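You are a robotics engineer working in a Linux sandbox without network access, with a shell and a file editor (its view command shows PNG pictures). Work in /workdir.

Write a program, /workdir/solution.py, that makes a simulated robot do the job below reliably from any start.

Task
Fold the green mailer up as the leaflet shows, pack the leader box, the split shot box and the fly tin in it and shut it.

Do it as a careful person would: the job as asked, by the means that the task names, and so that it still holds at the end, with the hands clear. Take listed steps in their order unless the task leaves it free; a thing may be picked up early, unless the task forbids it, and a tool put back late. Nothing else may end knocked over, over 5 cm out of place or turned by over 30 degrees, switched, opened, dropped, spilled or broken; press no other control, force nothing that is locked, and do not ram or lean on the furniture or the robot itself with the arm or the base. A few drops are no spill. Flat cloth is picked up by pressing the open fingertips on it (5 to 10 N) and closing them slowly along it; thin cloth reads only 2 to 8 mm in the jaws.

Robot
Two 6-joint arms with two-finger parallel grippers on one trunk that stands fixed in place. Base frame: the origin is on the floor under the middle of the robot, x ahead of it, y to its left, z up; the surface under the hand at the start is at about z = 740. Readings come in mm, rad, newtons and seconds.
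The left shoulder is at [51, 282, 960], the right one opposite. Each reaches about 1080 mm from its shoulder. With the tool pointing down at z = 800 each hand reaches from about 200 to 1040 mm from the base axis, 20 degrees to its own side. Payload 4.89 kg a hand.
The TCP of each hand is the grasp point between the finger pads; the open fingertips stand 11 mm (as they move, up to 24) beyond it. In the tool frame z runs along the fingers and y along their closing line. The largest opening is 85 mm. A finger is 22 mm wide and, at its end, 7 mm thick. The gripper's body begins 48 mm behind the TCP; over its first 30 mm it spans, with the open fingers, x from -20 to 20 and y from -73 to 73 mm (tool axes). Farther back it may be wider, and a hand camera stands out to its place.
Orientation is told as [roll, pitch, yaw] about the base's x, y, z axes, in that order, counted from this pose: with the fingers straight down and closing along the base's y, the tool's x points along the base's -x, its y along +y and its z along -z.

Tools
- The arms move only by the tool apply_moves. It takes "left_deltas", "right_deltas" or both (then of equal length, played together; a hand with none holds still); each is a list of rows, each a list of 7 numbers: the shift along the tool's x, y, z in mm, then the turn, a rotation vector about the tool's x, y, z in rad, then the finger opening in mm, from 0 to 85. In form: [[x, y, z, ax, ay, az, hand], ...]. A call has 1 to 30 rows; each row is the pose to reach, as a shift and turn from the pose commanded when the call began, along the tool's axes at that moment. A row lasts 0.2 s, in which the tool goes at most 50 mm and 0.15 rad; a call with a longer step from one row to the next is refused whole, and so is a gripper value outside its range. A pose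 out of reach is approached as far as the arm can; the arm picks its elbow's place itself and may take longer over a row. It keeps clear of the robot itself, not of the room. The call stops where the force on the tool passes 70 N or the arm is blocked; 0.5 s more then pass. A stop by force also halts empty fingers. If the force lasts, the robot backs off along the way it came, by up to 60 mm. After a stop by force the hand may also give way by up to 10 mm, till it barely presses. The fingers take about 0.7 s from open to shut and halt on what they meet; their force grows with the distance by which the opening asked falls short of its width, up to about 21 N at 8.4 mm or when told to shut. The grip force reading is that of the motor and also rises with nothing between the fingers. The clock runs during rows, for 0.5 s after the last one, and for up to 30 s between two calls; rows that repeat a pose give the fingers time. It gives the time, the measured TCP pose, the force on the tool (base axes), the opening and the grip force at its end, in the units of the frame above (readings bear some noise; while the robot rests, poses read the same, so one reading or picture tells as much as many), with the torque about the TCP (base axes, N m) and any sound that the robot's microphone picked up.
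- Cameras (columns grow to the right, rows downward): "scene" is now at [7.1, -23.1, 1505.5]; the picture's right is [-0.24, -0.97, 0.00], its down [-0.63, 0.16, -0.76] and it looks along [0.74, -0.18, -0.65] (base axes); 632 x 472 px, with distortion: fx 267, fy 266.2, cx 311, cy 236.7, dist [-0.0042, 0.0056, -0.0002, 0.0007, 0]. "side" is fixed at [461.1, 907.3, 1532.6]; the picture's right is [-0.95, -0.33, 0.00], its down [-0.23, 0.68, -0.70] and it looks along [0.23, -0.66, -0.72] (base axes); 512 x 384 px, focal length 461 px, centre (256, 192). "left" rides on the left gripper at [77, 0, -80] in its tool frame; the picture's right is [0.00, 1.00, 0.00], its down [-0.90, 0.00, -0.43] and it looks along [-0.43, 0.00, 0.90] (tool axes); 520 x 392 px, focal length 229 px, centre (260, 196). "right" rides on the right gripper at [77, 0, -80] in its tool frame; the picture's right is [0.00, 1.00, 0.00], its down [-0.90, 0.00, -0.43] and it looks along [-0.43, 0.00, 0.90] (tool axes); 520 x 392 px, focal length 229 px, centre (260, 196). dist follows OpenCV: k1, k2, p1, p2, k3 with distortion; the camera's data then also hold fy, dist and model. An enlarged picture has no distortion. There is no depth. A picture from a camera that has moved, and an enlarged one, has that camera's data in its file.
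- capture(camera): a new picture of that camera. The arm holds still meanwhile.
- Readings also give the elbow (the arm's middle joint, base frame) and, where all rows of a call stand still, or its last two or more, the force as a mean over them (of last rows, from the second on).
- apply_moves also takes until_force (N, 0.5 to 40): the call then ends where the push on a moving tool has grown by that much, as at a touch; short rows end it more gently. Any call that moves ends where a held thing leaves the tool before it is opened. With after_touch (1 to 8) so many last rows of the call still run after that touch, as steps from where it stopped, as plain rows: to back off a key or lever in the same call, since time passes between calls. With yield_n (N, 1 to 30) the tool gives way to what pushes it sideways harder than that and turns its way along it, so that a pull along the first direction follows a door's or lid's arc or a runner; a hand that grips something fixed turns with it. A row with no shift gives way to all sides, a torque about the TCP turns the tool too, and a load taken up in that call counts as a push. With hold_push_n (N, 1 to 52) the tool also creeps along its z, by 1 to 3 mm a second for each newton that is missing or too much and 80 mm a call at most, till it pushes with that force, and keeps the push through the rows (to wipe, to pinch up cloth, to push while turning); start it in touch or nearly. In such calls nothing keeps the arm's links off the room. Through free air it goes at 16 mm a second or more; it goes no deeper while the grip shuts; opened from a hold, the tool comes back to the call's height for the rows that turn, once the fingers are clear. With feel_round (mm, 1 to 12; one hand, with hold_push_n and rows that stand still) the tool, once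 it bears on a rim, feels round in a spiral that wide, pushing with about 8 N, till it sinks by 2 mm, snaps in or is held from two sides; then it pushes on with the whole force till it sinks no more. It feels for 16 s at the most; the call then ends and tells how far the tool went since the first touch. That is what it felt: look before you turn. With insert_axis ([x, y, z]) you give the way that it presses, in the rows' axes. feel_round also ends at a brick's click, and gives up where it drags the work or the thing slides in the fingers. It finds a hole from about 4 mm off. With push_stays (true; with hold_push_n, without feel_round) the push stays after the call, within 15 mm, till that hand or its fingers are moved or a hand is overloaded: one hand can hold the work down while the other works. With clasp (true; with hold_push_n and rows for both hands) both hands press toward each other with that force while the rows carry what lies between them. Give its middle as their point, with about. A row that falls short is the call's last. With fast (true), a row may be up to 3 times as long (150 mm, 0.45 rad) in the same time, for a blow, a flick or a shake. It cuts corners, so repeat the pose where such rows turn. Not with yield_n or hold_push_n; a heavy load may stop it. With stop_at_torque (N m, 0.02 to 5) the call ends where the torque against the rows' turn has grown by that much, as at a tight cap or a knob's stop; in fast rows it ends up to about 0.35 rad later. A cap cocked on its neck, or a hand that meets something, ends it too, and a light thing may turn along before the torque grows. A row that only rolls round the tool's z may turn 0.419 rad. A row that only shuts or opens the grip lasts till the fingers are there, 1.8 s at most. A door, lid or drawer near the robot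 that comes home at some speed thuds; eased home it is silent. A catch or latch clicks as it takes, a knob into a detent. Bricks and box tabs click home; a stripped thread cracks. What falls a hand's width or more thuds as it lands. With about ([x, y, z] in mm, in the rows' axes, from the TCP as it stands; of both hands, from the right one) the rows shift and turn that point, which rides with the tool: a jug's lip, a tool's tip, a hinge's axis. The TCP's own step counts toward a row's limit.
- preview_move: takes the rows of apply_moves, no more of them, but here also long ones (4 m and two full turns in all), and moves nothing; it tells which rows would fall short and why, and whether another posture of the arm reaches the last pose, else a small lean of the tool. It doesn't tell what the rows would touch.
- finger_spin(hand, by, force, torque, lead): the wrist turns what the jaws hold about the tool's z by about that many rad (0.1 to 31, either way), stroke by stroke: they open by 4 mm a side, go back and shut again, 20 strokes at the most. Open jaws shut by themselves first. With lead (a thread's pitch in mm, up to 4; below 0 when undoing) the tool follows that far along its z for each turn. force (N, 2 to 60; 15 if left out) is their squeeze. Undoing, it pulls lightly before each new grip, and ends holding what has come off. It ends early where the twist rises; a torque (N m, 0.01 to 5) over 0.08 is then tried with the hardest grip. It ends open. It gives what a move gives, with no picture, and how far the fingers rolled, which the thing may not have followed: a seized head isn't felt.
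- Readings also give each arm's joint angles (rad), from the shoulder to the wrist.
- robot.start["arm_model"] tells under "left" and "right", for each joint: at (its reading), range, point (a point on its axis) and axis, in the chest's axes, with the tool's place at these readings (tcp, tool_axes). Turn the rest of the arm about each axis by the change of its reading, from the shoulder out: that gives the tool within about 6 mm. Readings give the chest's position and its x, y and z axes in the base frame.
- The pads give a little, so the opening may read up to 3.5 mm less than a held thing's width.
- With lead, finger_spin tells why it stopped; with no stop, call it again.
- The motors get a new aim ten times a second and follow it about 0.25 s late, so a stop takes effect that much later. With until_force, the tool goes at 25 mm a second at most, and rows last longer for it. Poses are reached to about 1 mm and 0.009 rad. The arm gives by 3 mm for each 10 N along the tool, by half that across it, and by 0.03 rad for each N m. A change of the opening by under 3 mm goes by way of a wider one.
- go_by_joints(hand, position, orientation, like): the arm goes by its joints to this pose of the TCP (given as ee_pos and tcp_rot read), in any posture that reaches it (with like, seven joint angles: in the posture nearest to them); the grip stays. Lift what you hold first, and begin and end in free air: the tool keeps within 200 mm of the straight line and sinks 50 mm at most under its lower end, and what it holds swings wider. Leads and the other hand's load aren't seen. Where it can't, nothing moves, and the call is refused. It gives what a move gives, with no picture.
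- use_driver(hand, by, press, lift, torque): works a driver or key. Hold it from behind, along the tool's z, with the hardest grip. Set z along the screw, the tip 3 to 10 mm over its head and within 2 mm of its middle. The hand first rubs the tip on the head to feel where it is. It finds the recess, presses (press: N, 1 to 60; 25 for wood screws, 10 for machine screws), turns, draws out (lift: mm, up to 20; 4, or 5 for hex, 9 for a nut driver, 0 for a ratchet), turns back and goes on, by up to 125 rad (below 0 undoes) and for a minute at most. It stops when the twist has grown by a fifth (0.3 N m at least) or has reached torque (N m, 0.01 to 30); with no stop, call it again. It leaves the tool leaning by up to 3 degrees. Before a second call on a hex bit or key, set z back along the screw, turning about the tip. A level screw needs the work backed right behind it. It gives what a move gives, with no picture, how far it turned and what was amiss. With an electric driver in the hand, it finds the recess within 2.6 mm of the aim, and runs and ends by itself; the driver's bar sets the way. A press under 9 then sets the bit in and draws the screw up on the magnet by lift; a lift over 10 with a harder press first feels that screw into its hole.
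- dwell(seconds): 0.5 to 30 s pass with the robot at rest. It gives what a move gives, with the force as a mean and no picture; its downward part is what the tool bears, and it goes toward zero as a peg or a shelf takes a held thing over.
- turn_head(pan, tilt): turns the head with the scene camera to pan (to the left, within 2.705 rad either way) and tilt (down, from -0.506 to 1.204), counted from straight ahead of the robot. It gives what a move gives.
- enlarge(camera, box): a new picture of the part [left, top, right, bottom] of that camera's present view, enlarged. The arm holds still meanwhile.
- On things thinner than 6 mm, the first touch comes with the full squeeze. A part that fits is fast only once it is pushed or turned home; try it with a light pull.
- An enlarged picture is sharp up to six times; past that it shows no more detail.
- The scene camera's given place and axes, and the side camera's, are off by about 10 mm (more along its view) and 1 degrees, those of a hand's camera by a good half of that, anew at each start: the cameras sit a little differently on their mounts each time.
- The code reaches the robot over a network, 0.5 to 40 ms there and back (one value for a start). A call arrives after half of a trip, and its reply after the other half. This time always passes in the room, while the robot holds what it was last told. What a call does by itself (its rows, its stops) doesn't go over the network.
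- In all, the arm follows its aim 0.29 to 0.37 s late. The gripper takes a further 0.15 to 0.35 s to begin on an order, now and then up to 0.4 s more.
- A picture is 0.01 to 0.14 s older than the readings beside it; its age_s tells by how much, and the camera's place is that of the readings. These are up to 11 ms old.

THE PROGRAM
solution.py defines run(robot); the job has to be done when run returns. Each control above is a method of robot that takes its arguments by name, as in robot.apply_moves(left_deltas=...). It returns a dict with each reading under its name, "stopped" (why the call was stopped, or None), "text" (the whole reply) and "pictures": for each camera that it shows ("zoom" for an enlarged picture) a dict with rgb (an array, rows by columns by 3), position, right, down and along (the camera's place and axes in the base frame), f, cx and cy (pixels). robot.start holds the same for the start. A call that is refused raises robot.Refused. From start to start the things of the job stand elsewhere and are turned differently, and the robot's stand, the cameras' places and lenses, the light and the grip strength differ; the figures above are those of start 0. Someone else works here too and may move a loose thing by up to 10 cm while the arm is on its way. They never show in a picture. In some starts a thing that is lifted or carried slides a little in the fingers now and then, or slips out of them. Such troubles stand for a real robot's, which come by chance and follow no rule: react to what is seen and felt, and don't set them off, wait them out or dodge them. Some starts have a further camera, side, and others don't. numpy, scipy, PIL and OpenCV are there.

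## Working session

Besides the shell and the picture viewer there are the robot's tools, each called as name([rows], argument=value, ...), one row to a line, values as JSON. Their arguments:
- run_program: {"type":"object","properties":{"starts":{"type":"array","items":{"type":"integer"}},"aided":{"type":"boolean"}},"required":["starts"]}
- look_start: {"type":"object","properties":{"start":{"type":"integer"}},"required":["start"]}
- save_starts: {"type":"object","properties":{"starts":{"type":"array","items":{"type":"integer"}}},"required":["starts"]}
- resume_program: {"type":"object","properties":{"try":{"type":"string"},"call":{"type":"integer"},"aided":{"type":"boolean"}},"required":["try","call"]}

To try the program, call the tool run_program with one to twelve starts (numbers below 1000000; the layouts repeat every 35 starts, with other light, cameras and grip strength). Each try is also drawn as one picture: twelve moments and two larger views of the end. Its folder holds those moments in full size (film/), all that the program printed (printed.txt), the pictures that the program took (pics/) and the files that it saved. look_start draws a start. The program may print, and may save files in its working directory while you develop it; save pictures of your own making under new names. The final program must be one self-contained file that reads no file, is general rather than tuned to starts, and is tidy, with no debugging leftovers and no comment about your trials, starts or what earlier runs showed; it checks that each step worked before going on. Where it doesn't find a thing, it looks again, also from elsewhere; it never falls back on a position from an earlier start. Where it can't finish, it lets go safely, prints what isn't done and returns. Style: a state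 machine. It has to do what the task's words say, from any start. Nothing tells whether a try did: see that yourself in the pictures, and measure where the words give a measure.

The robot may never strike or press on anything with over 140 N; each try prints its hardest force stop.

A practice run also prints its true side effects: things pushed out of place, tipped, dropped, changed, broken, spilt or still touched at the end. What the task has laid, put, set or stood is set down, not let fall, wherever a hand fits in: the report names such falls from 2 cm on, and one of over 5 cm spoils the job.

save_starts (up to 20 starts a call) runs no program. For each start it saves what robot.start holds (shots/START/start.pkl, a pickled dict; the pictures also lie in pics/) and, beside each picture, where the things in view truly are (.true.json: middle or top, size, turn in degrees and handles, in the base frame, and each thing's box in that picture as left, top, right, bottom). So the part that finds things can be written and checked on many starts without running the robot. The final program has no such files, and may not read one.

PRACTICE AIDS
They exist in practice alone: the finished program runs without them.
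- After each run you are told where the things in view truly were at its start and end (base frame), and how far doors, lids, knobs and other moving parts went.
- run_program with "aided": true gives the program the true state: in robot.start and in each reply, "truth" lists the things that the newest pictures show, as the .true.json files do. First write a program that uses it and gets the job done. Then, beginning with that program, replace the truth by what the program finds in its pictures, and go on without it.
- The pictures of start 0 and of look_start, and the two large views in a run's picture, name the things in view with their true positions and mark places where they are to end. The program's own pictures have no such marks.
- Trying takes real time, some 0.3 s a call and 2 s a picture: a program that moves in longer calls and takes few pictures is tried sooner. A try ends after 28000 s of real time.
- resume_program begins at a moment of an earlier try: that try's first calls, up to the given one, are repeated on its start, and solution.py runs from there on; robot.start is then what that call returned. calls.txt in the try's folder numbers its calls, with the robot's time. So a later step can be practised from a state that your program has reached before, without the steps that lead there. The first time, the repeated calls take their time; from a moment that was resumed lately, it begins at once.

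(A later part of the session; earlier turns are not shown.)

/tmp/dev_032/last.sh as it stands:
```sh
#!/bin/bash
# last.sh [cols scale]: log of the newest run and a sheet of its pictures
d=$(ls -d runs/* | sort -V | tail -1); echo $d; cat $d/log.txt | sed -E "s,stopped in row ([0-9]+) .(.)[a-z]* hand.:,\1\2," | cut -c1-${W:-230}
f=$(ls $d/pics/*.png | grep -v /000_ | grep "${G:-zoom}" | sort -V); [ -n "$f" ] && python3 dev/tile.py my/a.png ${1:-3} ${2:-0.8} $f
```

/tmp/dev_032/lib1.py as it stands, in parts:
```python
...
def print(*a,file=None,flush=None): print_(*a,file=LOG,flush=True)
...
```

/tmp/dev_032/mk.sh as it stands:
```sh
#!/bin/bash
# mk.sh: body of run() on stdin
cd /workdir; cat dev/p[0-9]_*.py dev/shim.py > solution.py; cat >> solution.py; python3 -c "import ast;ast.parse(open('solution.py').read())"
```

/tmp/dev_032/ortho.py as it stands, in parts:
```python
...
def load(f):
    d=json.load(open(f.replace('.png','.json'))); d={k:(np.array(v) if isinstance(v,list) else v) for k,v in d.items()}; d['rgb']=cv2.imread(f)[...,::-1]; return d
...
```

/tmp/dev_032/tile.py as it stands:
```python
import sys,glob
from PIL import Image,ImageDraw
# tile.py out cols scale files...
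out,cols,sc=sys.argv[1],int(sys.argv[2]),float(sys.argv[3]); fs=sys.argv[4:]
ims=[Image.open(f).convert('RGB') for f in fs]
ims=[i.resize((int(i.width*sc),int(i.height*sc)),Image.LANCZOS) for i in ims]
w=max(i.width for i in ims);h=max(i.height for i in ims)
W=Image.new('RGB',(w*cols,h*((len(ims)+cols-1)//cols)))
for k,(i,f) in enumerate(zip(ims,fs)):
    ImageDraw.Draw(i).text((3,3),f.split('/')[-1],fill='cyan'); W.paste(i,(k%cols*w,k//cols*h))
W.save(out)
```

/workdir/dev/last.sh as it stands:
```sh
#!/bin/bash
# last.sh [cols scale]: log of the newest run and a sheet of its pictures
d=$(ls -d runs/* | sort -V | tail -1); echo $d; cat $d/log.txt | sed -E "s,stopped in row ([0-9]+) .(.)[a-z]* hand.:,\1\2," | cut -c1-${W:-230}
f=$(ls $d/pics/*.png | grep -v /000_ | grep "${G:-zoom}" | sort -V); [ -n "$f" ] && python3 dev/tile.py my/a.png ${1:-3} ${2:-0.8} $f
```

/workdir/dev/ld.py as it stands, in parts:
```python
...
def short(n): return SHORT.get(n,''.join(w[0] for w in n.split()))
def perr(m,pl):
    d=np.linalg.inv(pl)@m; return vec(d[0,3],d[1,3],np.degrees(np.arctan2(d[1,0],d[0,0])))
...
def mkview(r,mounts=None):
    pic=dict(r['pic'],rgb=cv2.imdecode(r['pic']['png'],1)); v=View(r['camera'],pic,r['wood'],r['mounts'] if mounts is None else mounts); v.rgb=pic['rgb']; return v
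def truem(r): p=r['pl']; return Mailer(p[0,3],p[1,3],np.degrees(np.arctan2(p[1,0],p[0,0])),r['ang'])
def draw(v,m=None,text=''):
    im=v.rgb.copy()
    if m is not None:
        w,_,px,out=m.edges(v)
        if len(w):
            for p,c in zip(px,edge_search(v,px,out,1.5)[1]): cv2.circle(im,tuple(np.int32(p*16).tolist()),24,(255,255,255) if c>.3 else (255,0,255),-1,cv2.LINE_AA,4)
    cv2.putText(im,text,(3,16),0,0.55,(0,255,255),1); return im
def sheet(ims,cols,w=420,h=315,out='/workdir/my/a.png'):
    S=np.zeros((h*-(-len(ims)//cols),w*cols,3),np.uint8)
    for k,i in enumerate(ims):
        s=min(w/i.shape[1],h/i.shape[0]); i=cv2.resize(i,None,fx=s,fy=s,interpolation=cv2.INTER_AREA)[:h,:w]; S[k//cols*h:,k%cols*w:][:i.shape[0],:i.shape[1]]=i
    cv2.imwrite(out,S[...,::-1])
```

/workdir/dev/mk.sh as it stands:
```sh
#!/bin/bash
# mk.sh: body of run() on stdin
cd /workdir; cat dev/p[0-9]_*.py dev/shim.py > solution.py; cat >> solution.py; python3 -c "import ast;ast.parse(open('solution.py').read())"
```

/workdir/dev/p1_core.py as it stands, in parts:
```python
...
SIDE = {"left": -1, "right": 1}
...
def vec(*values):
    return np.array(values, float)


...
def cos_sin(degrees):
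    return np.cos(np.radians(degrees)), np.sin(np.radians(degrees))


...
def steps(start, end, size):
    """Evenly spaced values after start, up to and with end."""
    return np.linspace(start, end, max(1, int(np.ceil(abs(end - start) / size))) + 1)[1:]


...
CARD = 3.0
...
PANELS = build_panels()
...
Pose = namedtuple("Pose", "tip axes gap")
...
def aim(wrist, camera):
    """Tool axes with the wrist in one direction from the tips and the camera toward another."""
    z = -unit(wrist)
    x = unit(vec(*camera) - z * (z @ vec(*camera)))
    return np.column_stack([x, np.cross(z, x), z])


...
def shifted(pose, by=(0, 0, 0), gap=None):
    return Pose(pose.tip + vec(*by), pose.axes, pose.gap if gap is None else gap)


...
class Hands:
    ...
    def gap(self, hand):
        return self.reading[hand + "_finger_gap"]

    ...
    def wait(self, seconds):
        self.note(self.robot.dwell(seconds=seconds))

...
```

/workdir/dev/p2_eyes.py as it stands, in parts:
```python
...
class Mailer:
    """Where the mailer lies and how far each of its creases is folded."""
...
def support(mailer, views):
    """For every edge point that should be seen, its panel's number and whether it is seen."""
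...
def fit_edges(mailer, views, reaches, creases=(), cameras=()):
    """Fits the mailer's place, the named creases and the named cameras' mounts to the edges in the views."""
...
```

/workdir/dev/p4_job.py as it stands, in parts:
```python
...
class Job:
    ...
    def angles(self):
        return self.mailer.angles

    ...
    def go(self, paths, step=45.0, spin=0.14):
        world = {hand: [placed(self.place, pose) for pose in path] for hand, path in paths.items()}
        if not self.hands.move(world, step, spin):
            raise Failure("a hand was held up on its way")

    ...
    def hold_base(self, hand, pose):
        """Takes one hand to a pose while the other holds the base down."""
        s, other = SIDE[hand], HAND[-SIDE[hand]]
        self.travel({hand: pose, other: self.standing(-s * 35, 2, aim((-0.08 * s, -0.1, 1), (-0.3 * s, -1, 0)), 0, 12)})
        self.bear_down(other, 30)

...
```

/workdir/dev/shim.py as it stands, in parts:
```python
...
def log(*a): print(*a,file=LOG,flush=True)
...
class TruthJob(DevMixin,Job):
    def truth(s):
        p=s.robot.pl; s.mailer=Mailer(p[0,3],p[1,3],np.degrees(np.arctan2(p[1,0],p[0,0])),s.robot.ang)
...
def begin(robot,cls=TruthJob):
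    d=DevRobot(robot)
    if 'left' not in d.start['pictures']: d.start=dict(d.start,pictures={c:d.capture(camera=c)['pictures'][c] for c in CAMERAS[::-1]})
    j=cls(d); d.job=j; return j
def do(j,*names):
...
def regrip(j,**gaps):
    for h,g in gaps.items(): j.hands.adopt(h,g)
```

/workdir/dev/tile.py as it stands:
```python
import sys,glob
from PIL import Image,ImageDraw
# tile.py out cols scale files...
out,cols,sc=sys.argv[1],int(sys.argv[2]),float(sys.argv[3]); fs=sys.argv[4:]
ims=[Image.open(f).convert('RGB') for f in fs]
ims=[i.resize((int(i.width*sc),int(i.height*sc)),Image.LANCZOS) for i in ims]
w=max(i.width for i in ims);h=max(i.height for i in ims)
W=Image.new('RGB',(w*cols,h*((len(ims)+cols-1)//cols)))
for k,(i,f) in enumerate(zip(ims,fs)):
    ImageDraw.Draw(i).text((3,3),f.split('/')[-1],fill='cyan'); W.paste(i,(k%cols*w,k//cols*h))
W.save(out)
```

```bash
cd /workdir; for s in 61 42 45 59 53; do echo "#### $s"; awk '/== roll_side/{p=1} /== observe/{p=0} p' runs/039_start$s/log.txt | sed -E "s,stopped in row ([0-9]+) .(.)[a-z]* hand.:,\1\2," | cut -c1-150 | grep -v "^== seat" | head -$([ $s = 45 ] && echo 40 || echo 19) | tail -19; done
```

```text
#### 61
== roll_side right real 587
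 176 t396 L(-34,2,13.0)g0 R(145,-0,135.5)g60 | 
 177 t397 L(-35,3,3.6)g0 fL(-4,-5,27) | 
 178 t399 R(149,-1,63.1)g60 | 
 179 t402 R(79,-1,49.6)g39 fR(2,0,-1) | rbe=94 rfe=95 riw=38 row=91 rwt=86
 180 t404 R(81,-1,42.0)g38 | B=84 rbe=89 rfe=92 riw=44 row=89 rwt=90 4r HELD
 181 t406 L(-35,2,3.7)g0 fL(-7,-4,33) R(82,-3,31.6)g36 fR(2,-2,0) | riw=52 rwt=93
 182 t410 | 
 183 t412 R(90,-2,30.4)g20 fR(-5,-1,5) | rfe=89 riw=76 rwt=89
 184 t414 R(91,-2,30.4)g20 fR(-3,-4,22) | riw=78 rwt=87
 185 t417 | riw=80
 186 t419 R(95,-4,86.1)g24 | M=(638,9,-85,0) rbe=87 riw=48 row=56 rwt=56
 187 t422 R(94,-11,87.1)g0 | row=51
 188 t425 R(92,-10,67.1)g0 fR(-2,-5,21) | rbe=91 rfe=91 riw=66 row=53 rwt=52
 189 t426 fL(-2,-4,30) | 
 190 t428 R(94,-11,87.0)g0 | rbe=87 rfe=87 riw=47 row=51 rwt=55
 191 t431 R(219,-54,131.9)g0 | 
 192 t432 L(-35,3,11.9)g0 | 
== roll_side left real 755
#### 42
== roll_side right real 569
 175 t410 L(-35,2,13.9)g0 R(146,-1,135.2)g60 | 
 176 t412 L(-35,2,3.5)g0 fL(-3,-5,28) | 
 177 t414 R(151,-1,62.5)g60 | 
 178 t419 R(80,-1,48.0)g40 | riw=38 row=89 rwt=87
 179 t420 fL(-0,-1,4) R(82,-0,38.5)g36 | riw=45 rwt=94 4r HELD
 180 t421 L(-35,2,3.5)g0 fL(-6,-7,29) R(82,-2,32.2)g36 fR(-0,-0,3) | B=85 riw=48 rwt=96
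 181 t426 | rfe=89
 182 t429 R(91,-2,30.5)g19 fR(-2,2,5) | riw=82 rwt=85
 183 t430 R(91,-2,30.6)g18 fR(-4,-2,24) | riw=84 rwt=83
 184 t433 | riw=87 rwt=81
 185 t436 R(94,-2,86.4)g24 | riw=96 rwt=76
 186 t439 R(96,-11,87.4)g0 | M=(690,-1,-90,0) riw=53 row=51 rwt=57
 187 t441 R(93,-10,66.5)g0 fR(-2,-8,20) | rbe=92 rfe=92 riw=68 row=53 rwt=51
 188 t443 | 
 189 t444 R(95,-11,87.1)g0 | rbe=88 rfe=90 riw=53 row=51 rwt=55
 190 t448 R(219,-52,132.1)g0 | 
 191 t449 L(-35,2,12.1)g0 | 
== roll_side left real 727
#### 45
 182 t422 L(-33,2,12.6)g0 | 
== roll_side left real 706
 217 t498 L(-145,1,133.6)g60 R(34,5,11.7)g0 | 
 218 t499 R(36,4,3.5)g0 fR(6,-8,35) | 
 219 t501 L(-151,1,61.2)g60 | liw=28 lwt=54
 220 t505 L(-79,0,47.8)g40 fR(1,-2,4) | M=(563,-4,-87,0) lbe=92 liw=45 low=90 lwt=81 15l HELD
 221 t506 L(-80,-1,48.2)g40 fL(-1,1,1) R(36,4,3.7)g0 fR(7,-2,32) | lbe=90
 222 t508 L(-81,-1,30.7)g37 fL(-2,-1,3) | liw=50 lwt=93
 223 t512 | 
 224 t514 L(-91,-1,28.3)g20 fL(7,-1,3) | lfe=89 liw=80 lwt=86
 225 t516 L(-92,-1,28.6)g18 fL(4,-2,24) | liw=88 lwt=81
 226 t519 | liw=90 lwt=79
 227 t522 L(-94,-3,84.3)g24 | liw=101 lwt=72
 228 t525 L(-95,-10,85.5)g0 | liw=58 lwt=54
 229 t527 L(-92,-9,66.0)g0 fL(4,-5,25) fR(2,-1,30) | lfe=95 liw=74 low=56 lwt=44
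 230 t529 | 
 231 t530 L(-94,-10,85.8)g0 | lfe=90 liw=58 lwt=51
 232 t534 L(-219,-53,129.7)g0 | 
 233 t535 R(35,4,11.9)g0 | 
#### 59
== roll_side right real 573
 164 t374 L(-35,2,14.7)g0 R(145,-1,135.1)g61 | 
 165 t376 L(-35,2,3.7)g0 fL(-4,-10,33) | 
 166 t378 R(150,1,62.7)g61 | riw=26 rwt=54
 167 t382 R(80,-1,48.7)g40 | F=84 M=(567,16,-88,0) rbe=90 riw=41 row=90 rwt=84
 168 t383 fL(-0,-0,2) R(82,-1,40.3)g40 | rfe=89 riw=45 row=88 rwt=90 4r HELD
 169 t385 L(-35,2,3.6)g0 fL(-6,-2,33) R(82,-2,31.8)g37 | riw=50 rwt=94
 170 t390 | 
 171 t392 R(92,-1,31.0)g16 fR(-3,1,6) | riw=96 rwt=76
 172 t394 R(95,-1,30.4)g10 fR(4,-2,25) | riw=110 row=90 rwt=71
 173 t396 | riw=107 rwt=73
 174 t399 R(95,-2,84.0)g24 | riw=103 rwt=76
 175 t402 R(96,-11,87.1)g0 | 
 176 t405 R(95,-10,65.5)g0 fR(-0,-4,22) | riw=87 rwt=92 heard: click
 177 t406 | 
 178 t408 R(96,-12,86.0)g0 | 
 179 t411 R(220,-54,130.0)g0 | 
 180 t412 L(-34,1,12.7)g0 | 
== roll_side left real 744
#### 53
== roll_side right real 532
 165 t376 L(-35,1,14.6)g0 R(145,0,135.7)g60 | 
 166 t378 L(-35,1,3.6)g0 fL(-4,-10,27) | 
 167 t379 R(149,-0,63.0)g60 | 
 168 t383 R(80,-1,49.6)g39 | M=(691,-1,-90,0) rbe=93 rfe=93 riw=39 row=91 rwt=85
 169 t384 fL(-0,-1,5) R(82,-2,38.5)g40 | B=85 rbe=89 rfe=89 riw=45 row=88 rwt=92 4r HELD
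 170 t387 L(-35,2,3.8)g0 fL(-7,-7,30) R(82,-2,29.7)g36 | riw=51 row=90 rwt=95
 171 t392 | 
 172 t393 R(92,-2,28.0)g16 fR(-2,-0,3) | riw=97 rwt=75
 173 t395 R(95,-2,28.1)g9 fR(3,-5,21) | riw=109 rwt=71
 174 t398 | 
 175 t400 R(95,-3,84.9)g24 | riw=103 rwt=76
 176 t403 R(96,-11,85.1)g0 | 
 177 t405 fL(-5,-2,28) R(95,-11,65.6)g0 fR(0,-6,24) | riw=86 rwt=93 heard: click
 178 t407 | 
 179 t408 R(96,-10,85.8)g0 | 
 180 t411 R(220,-53,129.1)g0 | 
 181 t412 L(-35,1,11.9)g0 | 
== roll_side left real 680
```

```bash
cd /workdir; sed -n 172,178p runs/039_start61/calls.txt | cut -c1-120
cat > dev/run_b.txt <<'EOF'
class J(TruthJob):
    def roll_side(self, hand):
        s = SIDE[hand]
        face = PANELS["right outer wall"].hinge[0] + CARD / 2

        def astride(out, height, lean, gap):
            c, sin = cos_sin(lean)
            return Pose(vec(s * (face + out - gap / 2 * c), 0, height + gap / 2 * sin), aim((s * sin, -0.5, c), -Y), gap)

        self.hold_base(hand, astride(75, 130, 10, 60))
        self.go({hand: [astride(75, 45, 35, 60)]})
        self.go({hand: [astride(0, 48, 35, 60)] + [astride(0, 48, lean, 40 + lean * 4 / 7) for lean in steps(35, 0, 5)]}, step=10)
        self.go({hand: [astride(0, 17, 0, 36)]}, step=5)
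        self.hands.wait(4)
        self.go({hand: [astride(0, 17, 0, gap) for gap in (32, 28, 24)]})
        self.go({hand: [astride(0, z, 0, gap) for z, gap in ((20,20),(23,16),(26,12),(29,8))]})
        log('grip',self.hands.reading[hand+'_gripper_force'])
        self.go({hand: [shifted(astride(0, z, 0, 10), gap=0) for z in (29,29)]})
        log('grip',self.hands.reading[hand+'_gripper_force'], self.hands.gap(hand))
        self.go({hand: [shifted(astride(0, z, 0, 10), gap=0) for z in (26,23,20,20)]})
        self.hands.wait(2)
        self.go({hand: [shifted(astride(0, z, 0, 10), gap=24) for z in (20, 20, 20)]})
        self.go({hand: [shifted(astride(0, z, 0, 10), gap=24) for z in (85,)]})
def run(robot):
    j=begin(robot,J); j.truth(); regrip(j,left=85,right=85)
    do(j,('roll_side',H),('seat_tab',H))
EOF
(cat dev/run_b.txt; echo "H='right'") | dev/mk.sh
```

```text
172 392.4 s apply_moves
173 392.5 s enlarge
174 392.5 s enlarge
175 392.6 s enlarge
176 395.7 s apply_moves
177 397.2 s apply_moves
178 398.7 s apply_moves
```

resume_program(try="039_start61", call=175, aided=true)

```text
start 61: the program ran to its end; ended at 437 s after 23 calls; force stops 0; side effects: none; picture: runs/040_start61/film.png
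truly, at the start (base frame, mm): green mailer middle [623.0, 82.0, 741.0], turned -70.0 degrees; leader box middle [591.0, -262.0, 748.0], turned 134.0 degrees; green mailer inside top [627.0, 83.0, 743.0], turned -70.0 degrees; split shot box middle [777.0, -183.0, 748.0], turned 29.0 degrees; fly tin middle [564.0, 366.0, 749.0], turned -126.0 degrees; green mailer left inner wall middle [554.0, 268.0, 741.0], turned to -0.0 degrees (shut 90.0, open 0.0); green mailer left wall top middle [566.0, 236.0, 741.0], turned to -0.0 degrees (shut 90.0, open 0.0); green mailer left outer wall middle [578.0, 204.0, 741.0], turned to -0.0 degrees (shut 90.0, open 0.0); green mailer left front ear middle [506.0, 164.0, 741.0], turned to -0.0 degrees (shut 90.0, open 0.0); green mailer left back ear middle [659.0, 220.0, 741.0], turned to 0.0 degrees (shut 90.0, open 0.0); green mailer left lid wing middle [739.0, 242.0, 741.0], turned to 0.0 degrees (shut 90.0, open 0.0); green mailer right inner wall middle [692.0, -105.0, 741.0], turned to -0.0 degrees (shut 90.0, open 0.0); green mailer right wall top middle [680.0, -73.0, 741.0], turned to -0.0 degrees (shut 90.0, open 0.0); green mailer front wall middle [545.0, 53.0, 741.0], turned to 0.0 degrees (shut 90.0, open 0.0); green mailer back wall middle [701.0, 111.0, 741.0], turned to -0.0 degrees (shut 90.0, open 0.0); green mailer right outer wall middle [668.0, -40.0, 741.0], turned to -0.0 degrees (shut 90.0, open 0.0)
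truly, at the end (base frame, mm): green mailer middle [638.0, 9.0, 741.0], turned -85.0 degrees; leader box middle [584.0, -332.0, 748.0], turned 180.0 degrees; green mailer inside top [642.0, 10.0, 743.0], turned -85.0 degrees; split shot box middle [772.0, -331.0, 748.0], turned 0.0 degrees; fly tin middle [564.0, 366.0, 749.0], turned -126.0 degrees; green mailer left front ear middle [598.0, 101.0, 773.0], turned to 91.2 degrees (shut 90.0, open 0.0); green mailer left back ear middle [661.0, 107.0, 773.0], turned to 88.7 degrees (shut 90.0, open 0.0); green mailer back wall middle [692.0, 14.0, 773.0], turned to 84.8 degrees (shut 90.0, open 0.0); green mailer front wall middle [584.0, 5.0, 773.0], turned to 84.8 degrees (shut 90.0, open 0.0); green mailer left outer wall middle [627.0, 139.0, 742.0], turned to 0.6 degrees (shut 90.0, open 0.0); green mailer lid middle [698.0, 15.0, 854.0], turned to 1.1 degrees (shut 90.0, open 0.0); green mailer left lid wing middle [688.0, 124.0, 854.0], turned to 1.4 degrees (shut 90.0, open 0.0); green mailer right inner wall middle [646.0, -82.0, 774.0], turned to 87.2 degrees (shut 90.0, open 0.0); green mailer left wall top middle [624.0, 174.0, 742.0], turned to 0.2 degrees (shut 90.0, open 0.0); green mailer right wall top middle [646.0, -85.0, 804.0], turned to 92.1 degrees (shut 90.0, open 0.0); green mailer right outer wall middle [646.0, -89.0, 773.0], turned to 89.5 degrees (shut 90.0, open 0.0)
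truly, parts that move: green mailer left inner wall turns from 90 (shut) to 0 (open) degrees: -0 at the start, -0.2 to -0 on the way, -0.2 at the end; green mailer left wall top turns from 90 (shut) to 0 (open) degrees: -0 at the start, -0.1 to 0.2 on the way, 0.2 at the end; green mailer left outer wall turns from 90 (shut) to 0 (open) degrees: -0 at the start, -0 to 0.9 on the way, 0.6 at the end; green mailer left front ear turns from 90 (shut) to 0 (open) degrees: -0 at the start, -22.3 to 156.4 on the way, 91.2 at the end; green mailer left back ear turns from 90 (shut) to 0 (open) degrees: 0 at the start, -8.4 to 149.7 on the way, 88.7 at the end; green mailer left lid wing turns from 90 (shut) to 0 (open) degrees: 0 at the start, 0 to 8.6 on the way, 1.4 at the end; green mailer right inner wall turns from 90 (shut) to 0 (open) degrees: -0 at the start, -0.1 to 109.3 on the way, 87.2 at the end; green mailer right wall top turns from 90 (shut) to 0 (open) degrees: -0 at the start, -2.9 to 93.8 on the way, 92.1 at the end
```

```bash
cd /workdir; dev/last.sh
```

```text
runs/040_start61
 1 capture | M=(636,10,-85,0) fly=(564,366,749,-126,0) lbe=89 lea=(584,-332,748,180,0) lfe=91 rbe=87 rfe=93 riw=26 row=51 rwt=55 spl=(772,-331,748,0,0)
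== roll_side right real 624
 4 t396 L(-34,3,12.6)g0 R(146,-1,135.8)g60 | B=85 F=85
 5 t397 L(-35,3,3.6)g0 fL(-4,-6,28) | 
 6 t399 R(150,-2,62.7)g60 | 
 7 t403 R(80,-2,49.7)g40 | rbe=92 riw=38 row=90 rwt=86
 8 t404 fL(-0,-0,4) R(82,-2,42.5)g36 | rbe=90 riw=46 rwt=92 4r HELD
 9 t407 L(-35,3,3.7)g0 fL(-6,-4,32) R(81,-3,21.1)g50 | rfe=91 riw=51
 10 t411 | rbe=92 riw=58 rwt=94
 11 t413 R(88,-2,18.8)g24 fR(4,0,3) | rbe=89 riw=76 rwt=88
 12 t415 R(95,-3,27.0)g9 fR(1,-1,-7) | riw=109 rwt=71
grip 5.6
 13 t416 R(95,-3,27.7)g10 fR(1,1,-5) | M=(638,10,-85,0)
grip 20.7 9.5
 14 t418 R(95,-3,27.7)g10 fR(4,-2,14) | 
 15 t420 | 
 16 t423 R(94,-3,21.4)g24 | rfe=89 riw=104 rwt=75
 17 t424 R(95,-3,85.6)g24 | 
== seat_tab right real 691
 18 t427 R(96,-11,86.5)g0 | 
 19 t430 R(95,-10,65.4)g0 fR(1,-2,20) | riw=87 rwt=92 heard: click
 20 t431 | 
 21 t433 R(95,-12,87.0)g0 | 
 22 t436 R(219,-54,130.9)g0 | 
 23 t437 L(-36,3,12.2)g0 | 
```

```bash
cd /workdir
for s in 59 53 65; do echo "#### $s"; awk '/== shut_lid/{p=1} p' runs/039_start$s/log.txt | sed -E "s,stopped in row ([0-9]+) .(.)[a-z]* hand.:,\1\2," | cut -c1-170 ; grep ">> after fold_[wf]" runs/039_start$s/log.txt; done
```

```text
#### 59
== shut_lid left real 1099
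 326 t705 R(103,-19,72.3)g51 | 
 327 t707 R(101,-17,63.8)g52 fR(2,-3,30) | 
 328 t710 L(-8,67,214.1)g47 | 
 329 t713 L(-10,62,155.7)g56 fL(1,0,5) | T=110
 330 t720 L(-10,-20,86.1)g42 fL(-1,-6,6) | M=(575,19,-87,0) T=116 lid=59 lwt=90
 331 t722 L(-9,-33,90.3)g60 fL(1,1,2) | T=101 lid=62
 332 t725 L(-9,-41,60.7)g60 fL(-0,0,5) | T=88 lid=91
 333 t737 | 
 334 t739 L(-9,-40,93.9)g60 | 
 335 t742 L(-177,-72,239.4)g85 | B=91
 336 t744 R(103,-18,69.9)g52 |  4r HELD
 337 t745 L(-179,-70,239.2)g85 R(102,-18,74.8)g50 | 
 338 t746 R(144,-39,102.5)g50 | 
 339 t751 | 
== observe real 1183
 340 t754 L(-179,-71,239.4)g85 R(180,-72,240.3)g85 | liw=89
>> after shut_lid left [575.   20.  -87.1] B=91 lid=91 T=88
>> after fold_wing right [572.   17.  -87.1] rlw=98
>> after fold_wing left [573.   18.2 -87.1] llw=95
>> after fold_flap left [574.   19.  -87.1] lid=2 T=65
#### 53
== shut_lid left real 980
 328 t702 R(103,-17,75.7)g51 | 
 329 t704 R(101,-16,64.0)g52 fR(4,-6,26) | 
 330 t707 L(-10,66,214.5)g48 | M=(700,2,-91,0) rbe=91 rfe=91
 331 t710 L(-10,60,156.1)g56 fL(-1,-1,4) | T=109
 332 t717 L(-10,-19,86.1)g46 fL(-0,-3,6) fR(3,-2,22) | F=84 T=116 lid=57 lwt=90
 333 t719 L(-10,-34,92.7)g64 fL(-0,2,2) | T=69 lid=59
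 334 t722 L(-10,-38,66.7)g62 fL(-1,3,13) | T=39 lid=84
 335 t734 | T=34
 336 t736 L(-11,-40,94.7)g60 | T=57 lid=62
 337 t738 L(-179,-70,240.5)g85 | B=91 lid=52
 338 t740 R(102,-17,69.7)g53 |  4r HELD
 339 t742 L(-178,-69,240.8)g85 R(102,-16,75.0)g50 | 
 340 t743 R(142,-37,104.6)g50 | 
 341 t748 | 
== observe real 1063
 342 t750 L(-179,-69,240.8)g85 R(180,-73,239.2)g85 | 
>> after shut_lid left [699.6   2.6 -90.3] B=91 lid=52 T=57
>> after fold_wing right [698.   -0.4 -90.5] llw=-2 rlw=98
>> after fold_wing left [698.4   0.6 -90.9] llw=99
>> after fold_flap left [699.4   1.2 -90.9] B=86 lid=2 T=66
#### 65
== shut_lid left real 1150
 327 t725 R(104,-21,73.1)g50 | 
 328 t728 R(101,-17,63.9)g52 fR(5,-7,29) | 
 329 t730 L(-11,70,211.5)g47 | 
 330 t733 L(-10,64,156.0)g55 fL(-1,-1,4) | T=110
 331 t740 L(-9,-17,85.3)g42 fL(1,-2,5) | T=116 lid=63
 332 t742 L(-10,-33,90.5)g61 fL(0,1,3) | T=71 lid=61
 333 t745 L(-9,-36,66.3)g62 fL(-1,3,14) | T=36 lid=84
 334 t758 | T=30
 335 t759 L(-9,-39,68.7)g64 fL(-0,-1,5) fR(1,-2,3) | T=48 3l HELD
 336 t760 L(-10,-40,93.0)g61 R(102,-18,63.7)g52 fR(0,-3,34) | T=53 lid=64
 337 t763 L(-178,-68,237.4)g85 | B=91 lid=52
 338 t764 R(101,-18,69.0)g53 |  4r HELD
 339 t766 L(-179,-71,239.7)g85 R(101,-18,75.8)g50 | 
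 340 t767 R(140,-38,104.7)g50 | 
 341 t772 | 
== observe real 1226
 342 t774 L(-179,-71,239.6)g85 R(180,-72,239.0)g85 | 
>> after shut_lid left [652.    5.4 -90. ] B=91 lid=52 T=53
>> after fold_wing right [647.4   1.8 -90.3] llw=-2 rlw=98
>> after fold_wing left [648.6   3.  -90.3] llw=95
>> after fold_flap left [650.6   4.  -90.3] lid=1 T=65
```

```bash
cd /workdir; cat dev/chk.py | head -12; cat > /tmp/v1.py <<'EOF'
exec(open('/workdir/dev/ld.py').read())
R=[pickle.load(open(f,'rb')) for f in sorted(glob.glob('/workdir/runs/039_start59/v*.pkl'))]
ims=[]
for tag in ('after fold_ears left','after crease_top right','after pack split shot box','after shut_lid left'):
    for r in R:
        if r['tag']==tag: ims.append(draw(mkview(r),truem(r),tag))
sheet(ims,3)
EOF
python3 /tmp/v1.py && echo ok
```

```text
"""dry run of Job stages with a fake robot; reports how near the gripper comes to panels"""
import glob,numpy as np
exec(''.join(open(f).read() for f in sorted(glob.glob('/workdir/dev/p[0-9]_*.py'))))
np.set_printoptions(precision=0,suppress=True)
def body_points(gap):
    g=gap/2; L=tip_length(gap); P=[]
    def line(*pts):
        for a,b in zip(pts,pts[1:]): P.append(np.linspace(a,b,14))
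    for x in (0,13): line((x,g+32,51),(x,63+g*.24,L+66),(x,63+g*.24,L+80),(x,40,L+92))
    line((19,g+7,42),(19,13,L+76))
    for h in np.arange(L+70,260,6): P.append(np.array([(37*np.cos(t),40*np.sin(t),h) for t in np.linspace(0,1.57,8)]))
    P=np.vstack(P); P=np.vstack([P*(i,j,-1) for i in(-1,1) for j in(-1,1)])
ok
```

View /workdir/my/a.png

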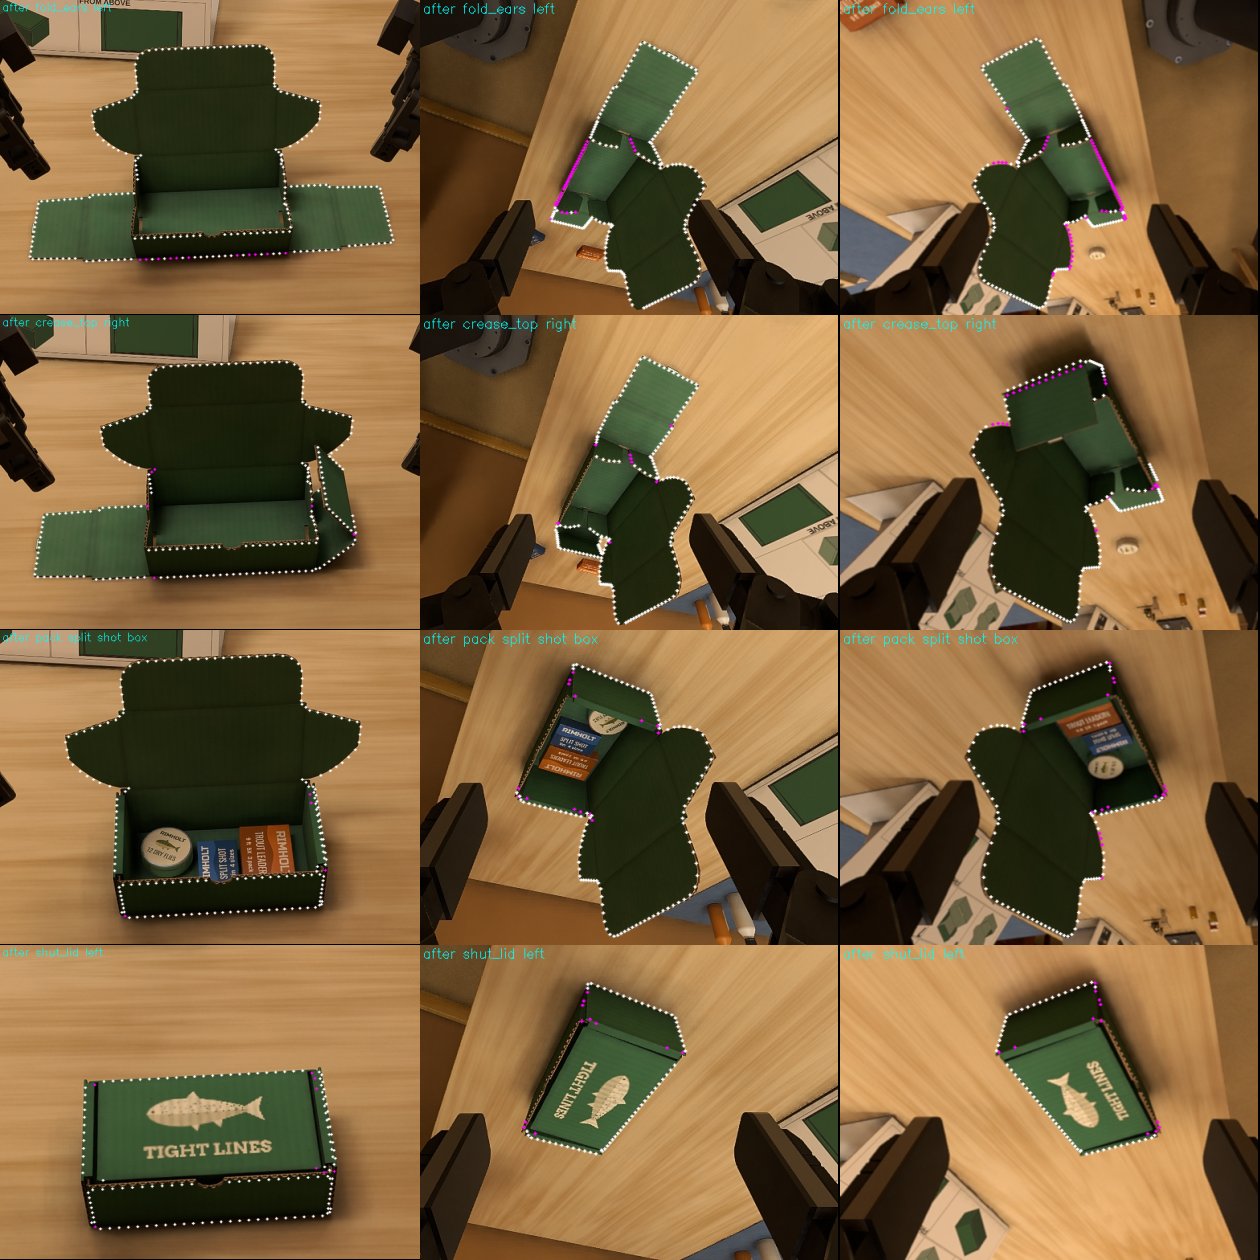

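```bash
cd /workdir; cat > dev/e4.py <<'EOF'
exec(open('/workdir/dev/ld.py').read())
def expected(tag):
    t=tag.split()[1:]; h=t[-1]
    side=lambda a,b,c:{h+' outer wall':a,h+' wall top':b,h+' inner wall':c}
    return {'calibrate':{},'raise_front_wall':{'front wall':86,'left front ear':-10,'right front ear':-10},
     'raise_back_wall':{'back wall':85,'left back ear':-10,'right back ear':5},
     'fold_ears':{h+' front ear':91,h+' back ear':89,'front wall':80,'back wall':80},
     'straighten_walls':{'front wall':85,'back wall':85},'raise_side':side(47,0,23),'crease_top':side(51,53,26),'seat_tab':side(90,92,87),
     'pack':{},'fold_wing':{h+' lid wing':97},'fold_flap':{'tuck flap':65},'shut_lid':{'lid':91,'back wall':91,'tuck flap':88}}[t[0]]
ALL=[n for n in PANELS if n!='base']
def triples(d):
    R=[pickle.load(open(f,'rb')) for f in sorted(glob.glob(d+'/v*.pkl'))]
    R=[r for r in R if r['tag'].startswith('after')]
    return [R[i:i+3] for i in range(0,len(R),3)]
if __name__=='__main__':
  for st in sys.argv[1:]:
    nominal={}; m=None; print('##',st)
    for T in triples(f'/workdir/runs/039_start{st}'):
        r=T[-1]; views=[mkview(x) for x in T]; nominal.update(expected(r['tag']))
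        if m is None: m=truem(r)
        t0=time.time(); m=Mailer(m.x,m.y,m.yaw,nominal)
        m=fit_edges(m,views,(12,8)); m=fit_edges(m,views,(8,5,3,2),ALL); dt=time.time()-t0
        n,f=support(m,views); names=list(PANELS)
        print(f"{r['tag'][6:22]:16s}",perr(m.place,r['pl']),f'{f.mean():.2f} {len(f)}',' '.join(f"{short(k)}={m.angles[k]:.0f}/{r['ang'].get(k,0):.0f}" for k in ALL if abs(m.angles[k]-r['ang'].get(k,0))>3.5),'| low',*[f'{short(names[i])}{f[n==i].sum()}/{(n==i).sum()}' for i in set(n) if f[n==i].mean()<.6 and (n==i).sum()>5])
    print(dt)
EOF
python3 dev/e4.py 59 53 65
```

```text
## 59
calibrate        [-0.8  0.9 -0.1] 0.92 635  | low
raise_front_wall [-0.7  1.1 -0.1] 0.93 579  | low
raise_back_wall  [-0.5  0.8  0.1] 0.99 458  | low
fold_ears right  [-0.3  1.1 -0.3] 0.96 605  | low
fold_ears left   [-0.3  1.4  0. ] 0.90 631  | low b4/24 lfe10/24
straighten_walls [-0.6  1.1 -0.3] 0.96 624 B=86/79 | low
raise_side right [-0.6  0.3 -0.3] 0.94 603  | low
crease_top right [-0.7  0.8 -0.1] 0.94 584  | low
seat_tab right   [-0.6  0.9  0.1] 0.95 543  | low rfe3/10 rbe3/6
raise_side left  [-0.2  1.8 -0.1] 0.94 502  | low rfe3/10 rbe3/6
crease_top left  [-0.4  1.2 -0.1] 0.91 507  | low lfe7/12 rfe3/10 rbe2/6
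seat_tab left    [-0.   1.5 -0.2] 0.92 472  | low lfe1/8 lbe2/6 rfe3/10 rbe3/7
pack leader box  [-0.1  1.7 -0.2] 0.93 469  | low lfe1/8 lbe2/6 rfe3/11 rbe3/7
pack fly tin     [-0.1  1.5 -0.2] 0.92 469  | low lfe1/7 lbe2/6 rfe3/10 rbe2/6
pack split shot  [-0.1  1.3 -0.2] 0.93 470  | low lfe1/7 lbe2/6 rfe3/10 rbe3/7
fold_wing right  [-0.7  1.4 -0.4] 0.92 445  | low lfe1/7 rfe3/10 rbe1/7
fold_wing left   [-0.4  1.1 -0.2] 0.90 456  | low lfe1/7 rfe2/10 rbe0/6
fold_flap left   [-0.7  1.  -0.1] 0.88 425  | low lfe1/7 rfe3/10 rbe1/7
shut_lid left    [-0.4  0.8  0. ] 0.93 330  | low rfe4/8
0.1227867603302002
## 53
calibrate        [-0.5 -0.9  0.3] 0.92 638  | low
raise_front_wall [-0.5 -0.5  0.2] 0.93 573  | low
raise_back_wall  [-0.  -0.3 -0.3] 0.98 461  | low B5/10
fold_ears right  [-0.7  0.   0.2] 0.90 631  | low b23/47
fold_ears left   [-0.7 -0.1 -0.4] 0.92 649  | low
straighten_walls [ 0.4 -0.2  0.6] 0.94 602 B=86/78 | low
raise_side right [-0.2 -0.3  0.1] 0.90 592  | low lfe10/17 rbe10/20
crease_top right [-0.4 -0.8  0.2] 0.93 571  | low
seat_tab right   [-0.1  0.4  0.3] 0.92 538  | low rfe2/9
raise_side left  [-0.7 -0.5  0.2] 0.92 515  | low rfe2/9 rbe2/6
crease_top left  [-0.3  0.3  0.5] 0.89 478  | low rfe2/10
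seat_tab left    [ 0.  -0.3  0.1] 0.90 444  | low lfe1/9 lbe2/6 rfe1/9
pack leader box  [0.2 0.  0.3] 0.91 444  | low lfe1/9 lbe2/6 rfe2/9
pack fly tin     [0.3 0.  0.3] 0.90 443  | low lfe1/9 lbe2/6 rfe2/9
pack split shot  [ 0.1 -0.1  0.2] 0.91 443  | low lfe1/9 lbe2/6 rfe2/9
fold_wing right  [-0.4 -0.4 -0.1] 0.91 435  | low lfe1/7 rfe2/7
fold_wing left   [-0.3 -1.2  0.2] 0.90 408  | low lfe1/7 rfe2/7
fold_flap left   [-0.7 -1.   0.3] 0.89 405  | low lfe1/7 rfe2/7
shut_lid left    [-0.4 -0.9  0.1] 0.84 313 lid=91/52 T=88/57 | low lwt13/24 rwt13/24
0.12260675430297852
## 65
calibrate        [-0.  -0.1 -0.1] 0.94 636  | low
raise_front_wall [ 0.1  0.  -0. ] 0.96 589  | low
raise_back_wall  [-0.4  0.1 -0.1] 0.99 471 lbe=-11/0 | low B5/10
fold_ears right  [-0.  -0.2 -0.3] 0.96 593  | low
fold_ears left   [-0.3 -0.4 -0.1] 0.93 626  | low b4/7
straighten_walls [-0.3 -0.4 -0.1] 0.96 626 B=86/78 | low
raise_side right [-0.2  0.1  0. ] 0.95 601  | low
crease_top right [ 0.2 -0.4  0. ] 0.95 587  | low
seat_tab right   [0.1 0.5 0.4] 0.95 522  | low rfe2/7
raise_side left  [0.1 0.1 0.2] 0.95 491  | low rfe2/6
crease_top left  [-0.1  0.   0.2] 0.92 491  | low lfe5/12 rfe2/7
seat_tab left    [-0.1  0.1  0.1] 0.93 458  | low lfe1/8 lbe1/6 rfe1/7
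pack leader box  [-0.1 -0.4  0.2] 0.92 453  | low lfe1/9 lbe2/6 rfe2/7
pack fly tin     [-0.  -0.3  0.1] 0.93 453  | low lfe1/9 lbe2/6 rfe2/7
pack split shot  [ 0.  -0.2  0.1] 0.92 450  | low lfe1/9 lbe2/6 rfe2/7
fold_wing right  [-0.2  0.2 -0. ] 0.93 456  | low lfe0/7 rfe1/6
fold_wing left   [ 0.2 -0.2  0. ] 0.91 443  | low lfe1/8 rfe1/6
fold_flap left   [-0.2 -0.2  0.1] 0.88 401  | low B4/8 rfe1/6
shut_lid left    [ 0.  -0.1  0.2] 0.79 349 lid=92/52 T=88/53 | low lwt14/24 liw2/13 rwt13/24
0.12015771865844727
```

```bash
cd /workdir
cat > /tmp/v2.py <<'EOF'
exec(open('/workdir/dev/ld.py').read())
ims=[]
for d in sorted(glob.glob('/workdir/runs/039_*')):
    R=[pickle.load(open(f,'rb')) for f in sorted(glob.glob(d+'/v*.pkl'))]
    R=[r for r in R if r['tag'][:4] in('pack','park')][1::2]
    for r in R: ims.append((r['tag'][5:],draw(mkview(r),None,d[-2:]+r['tag'])))
ims.sort(key=lambda p:p[0]); print(len(ims))
sheet([i for _,i in ims],6,240,180)
EOF
python3 /tmp/v2.py && echo ok
```

```text
25
ok
```

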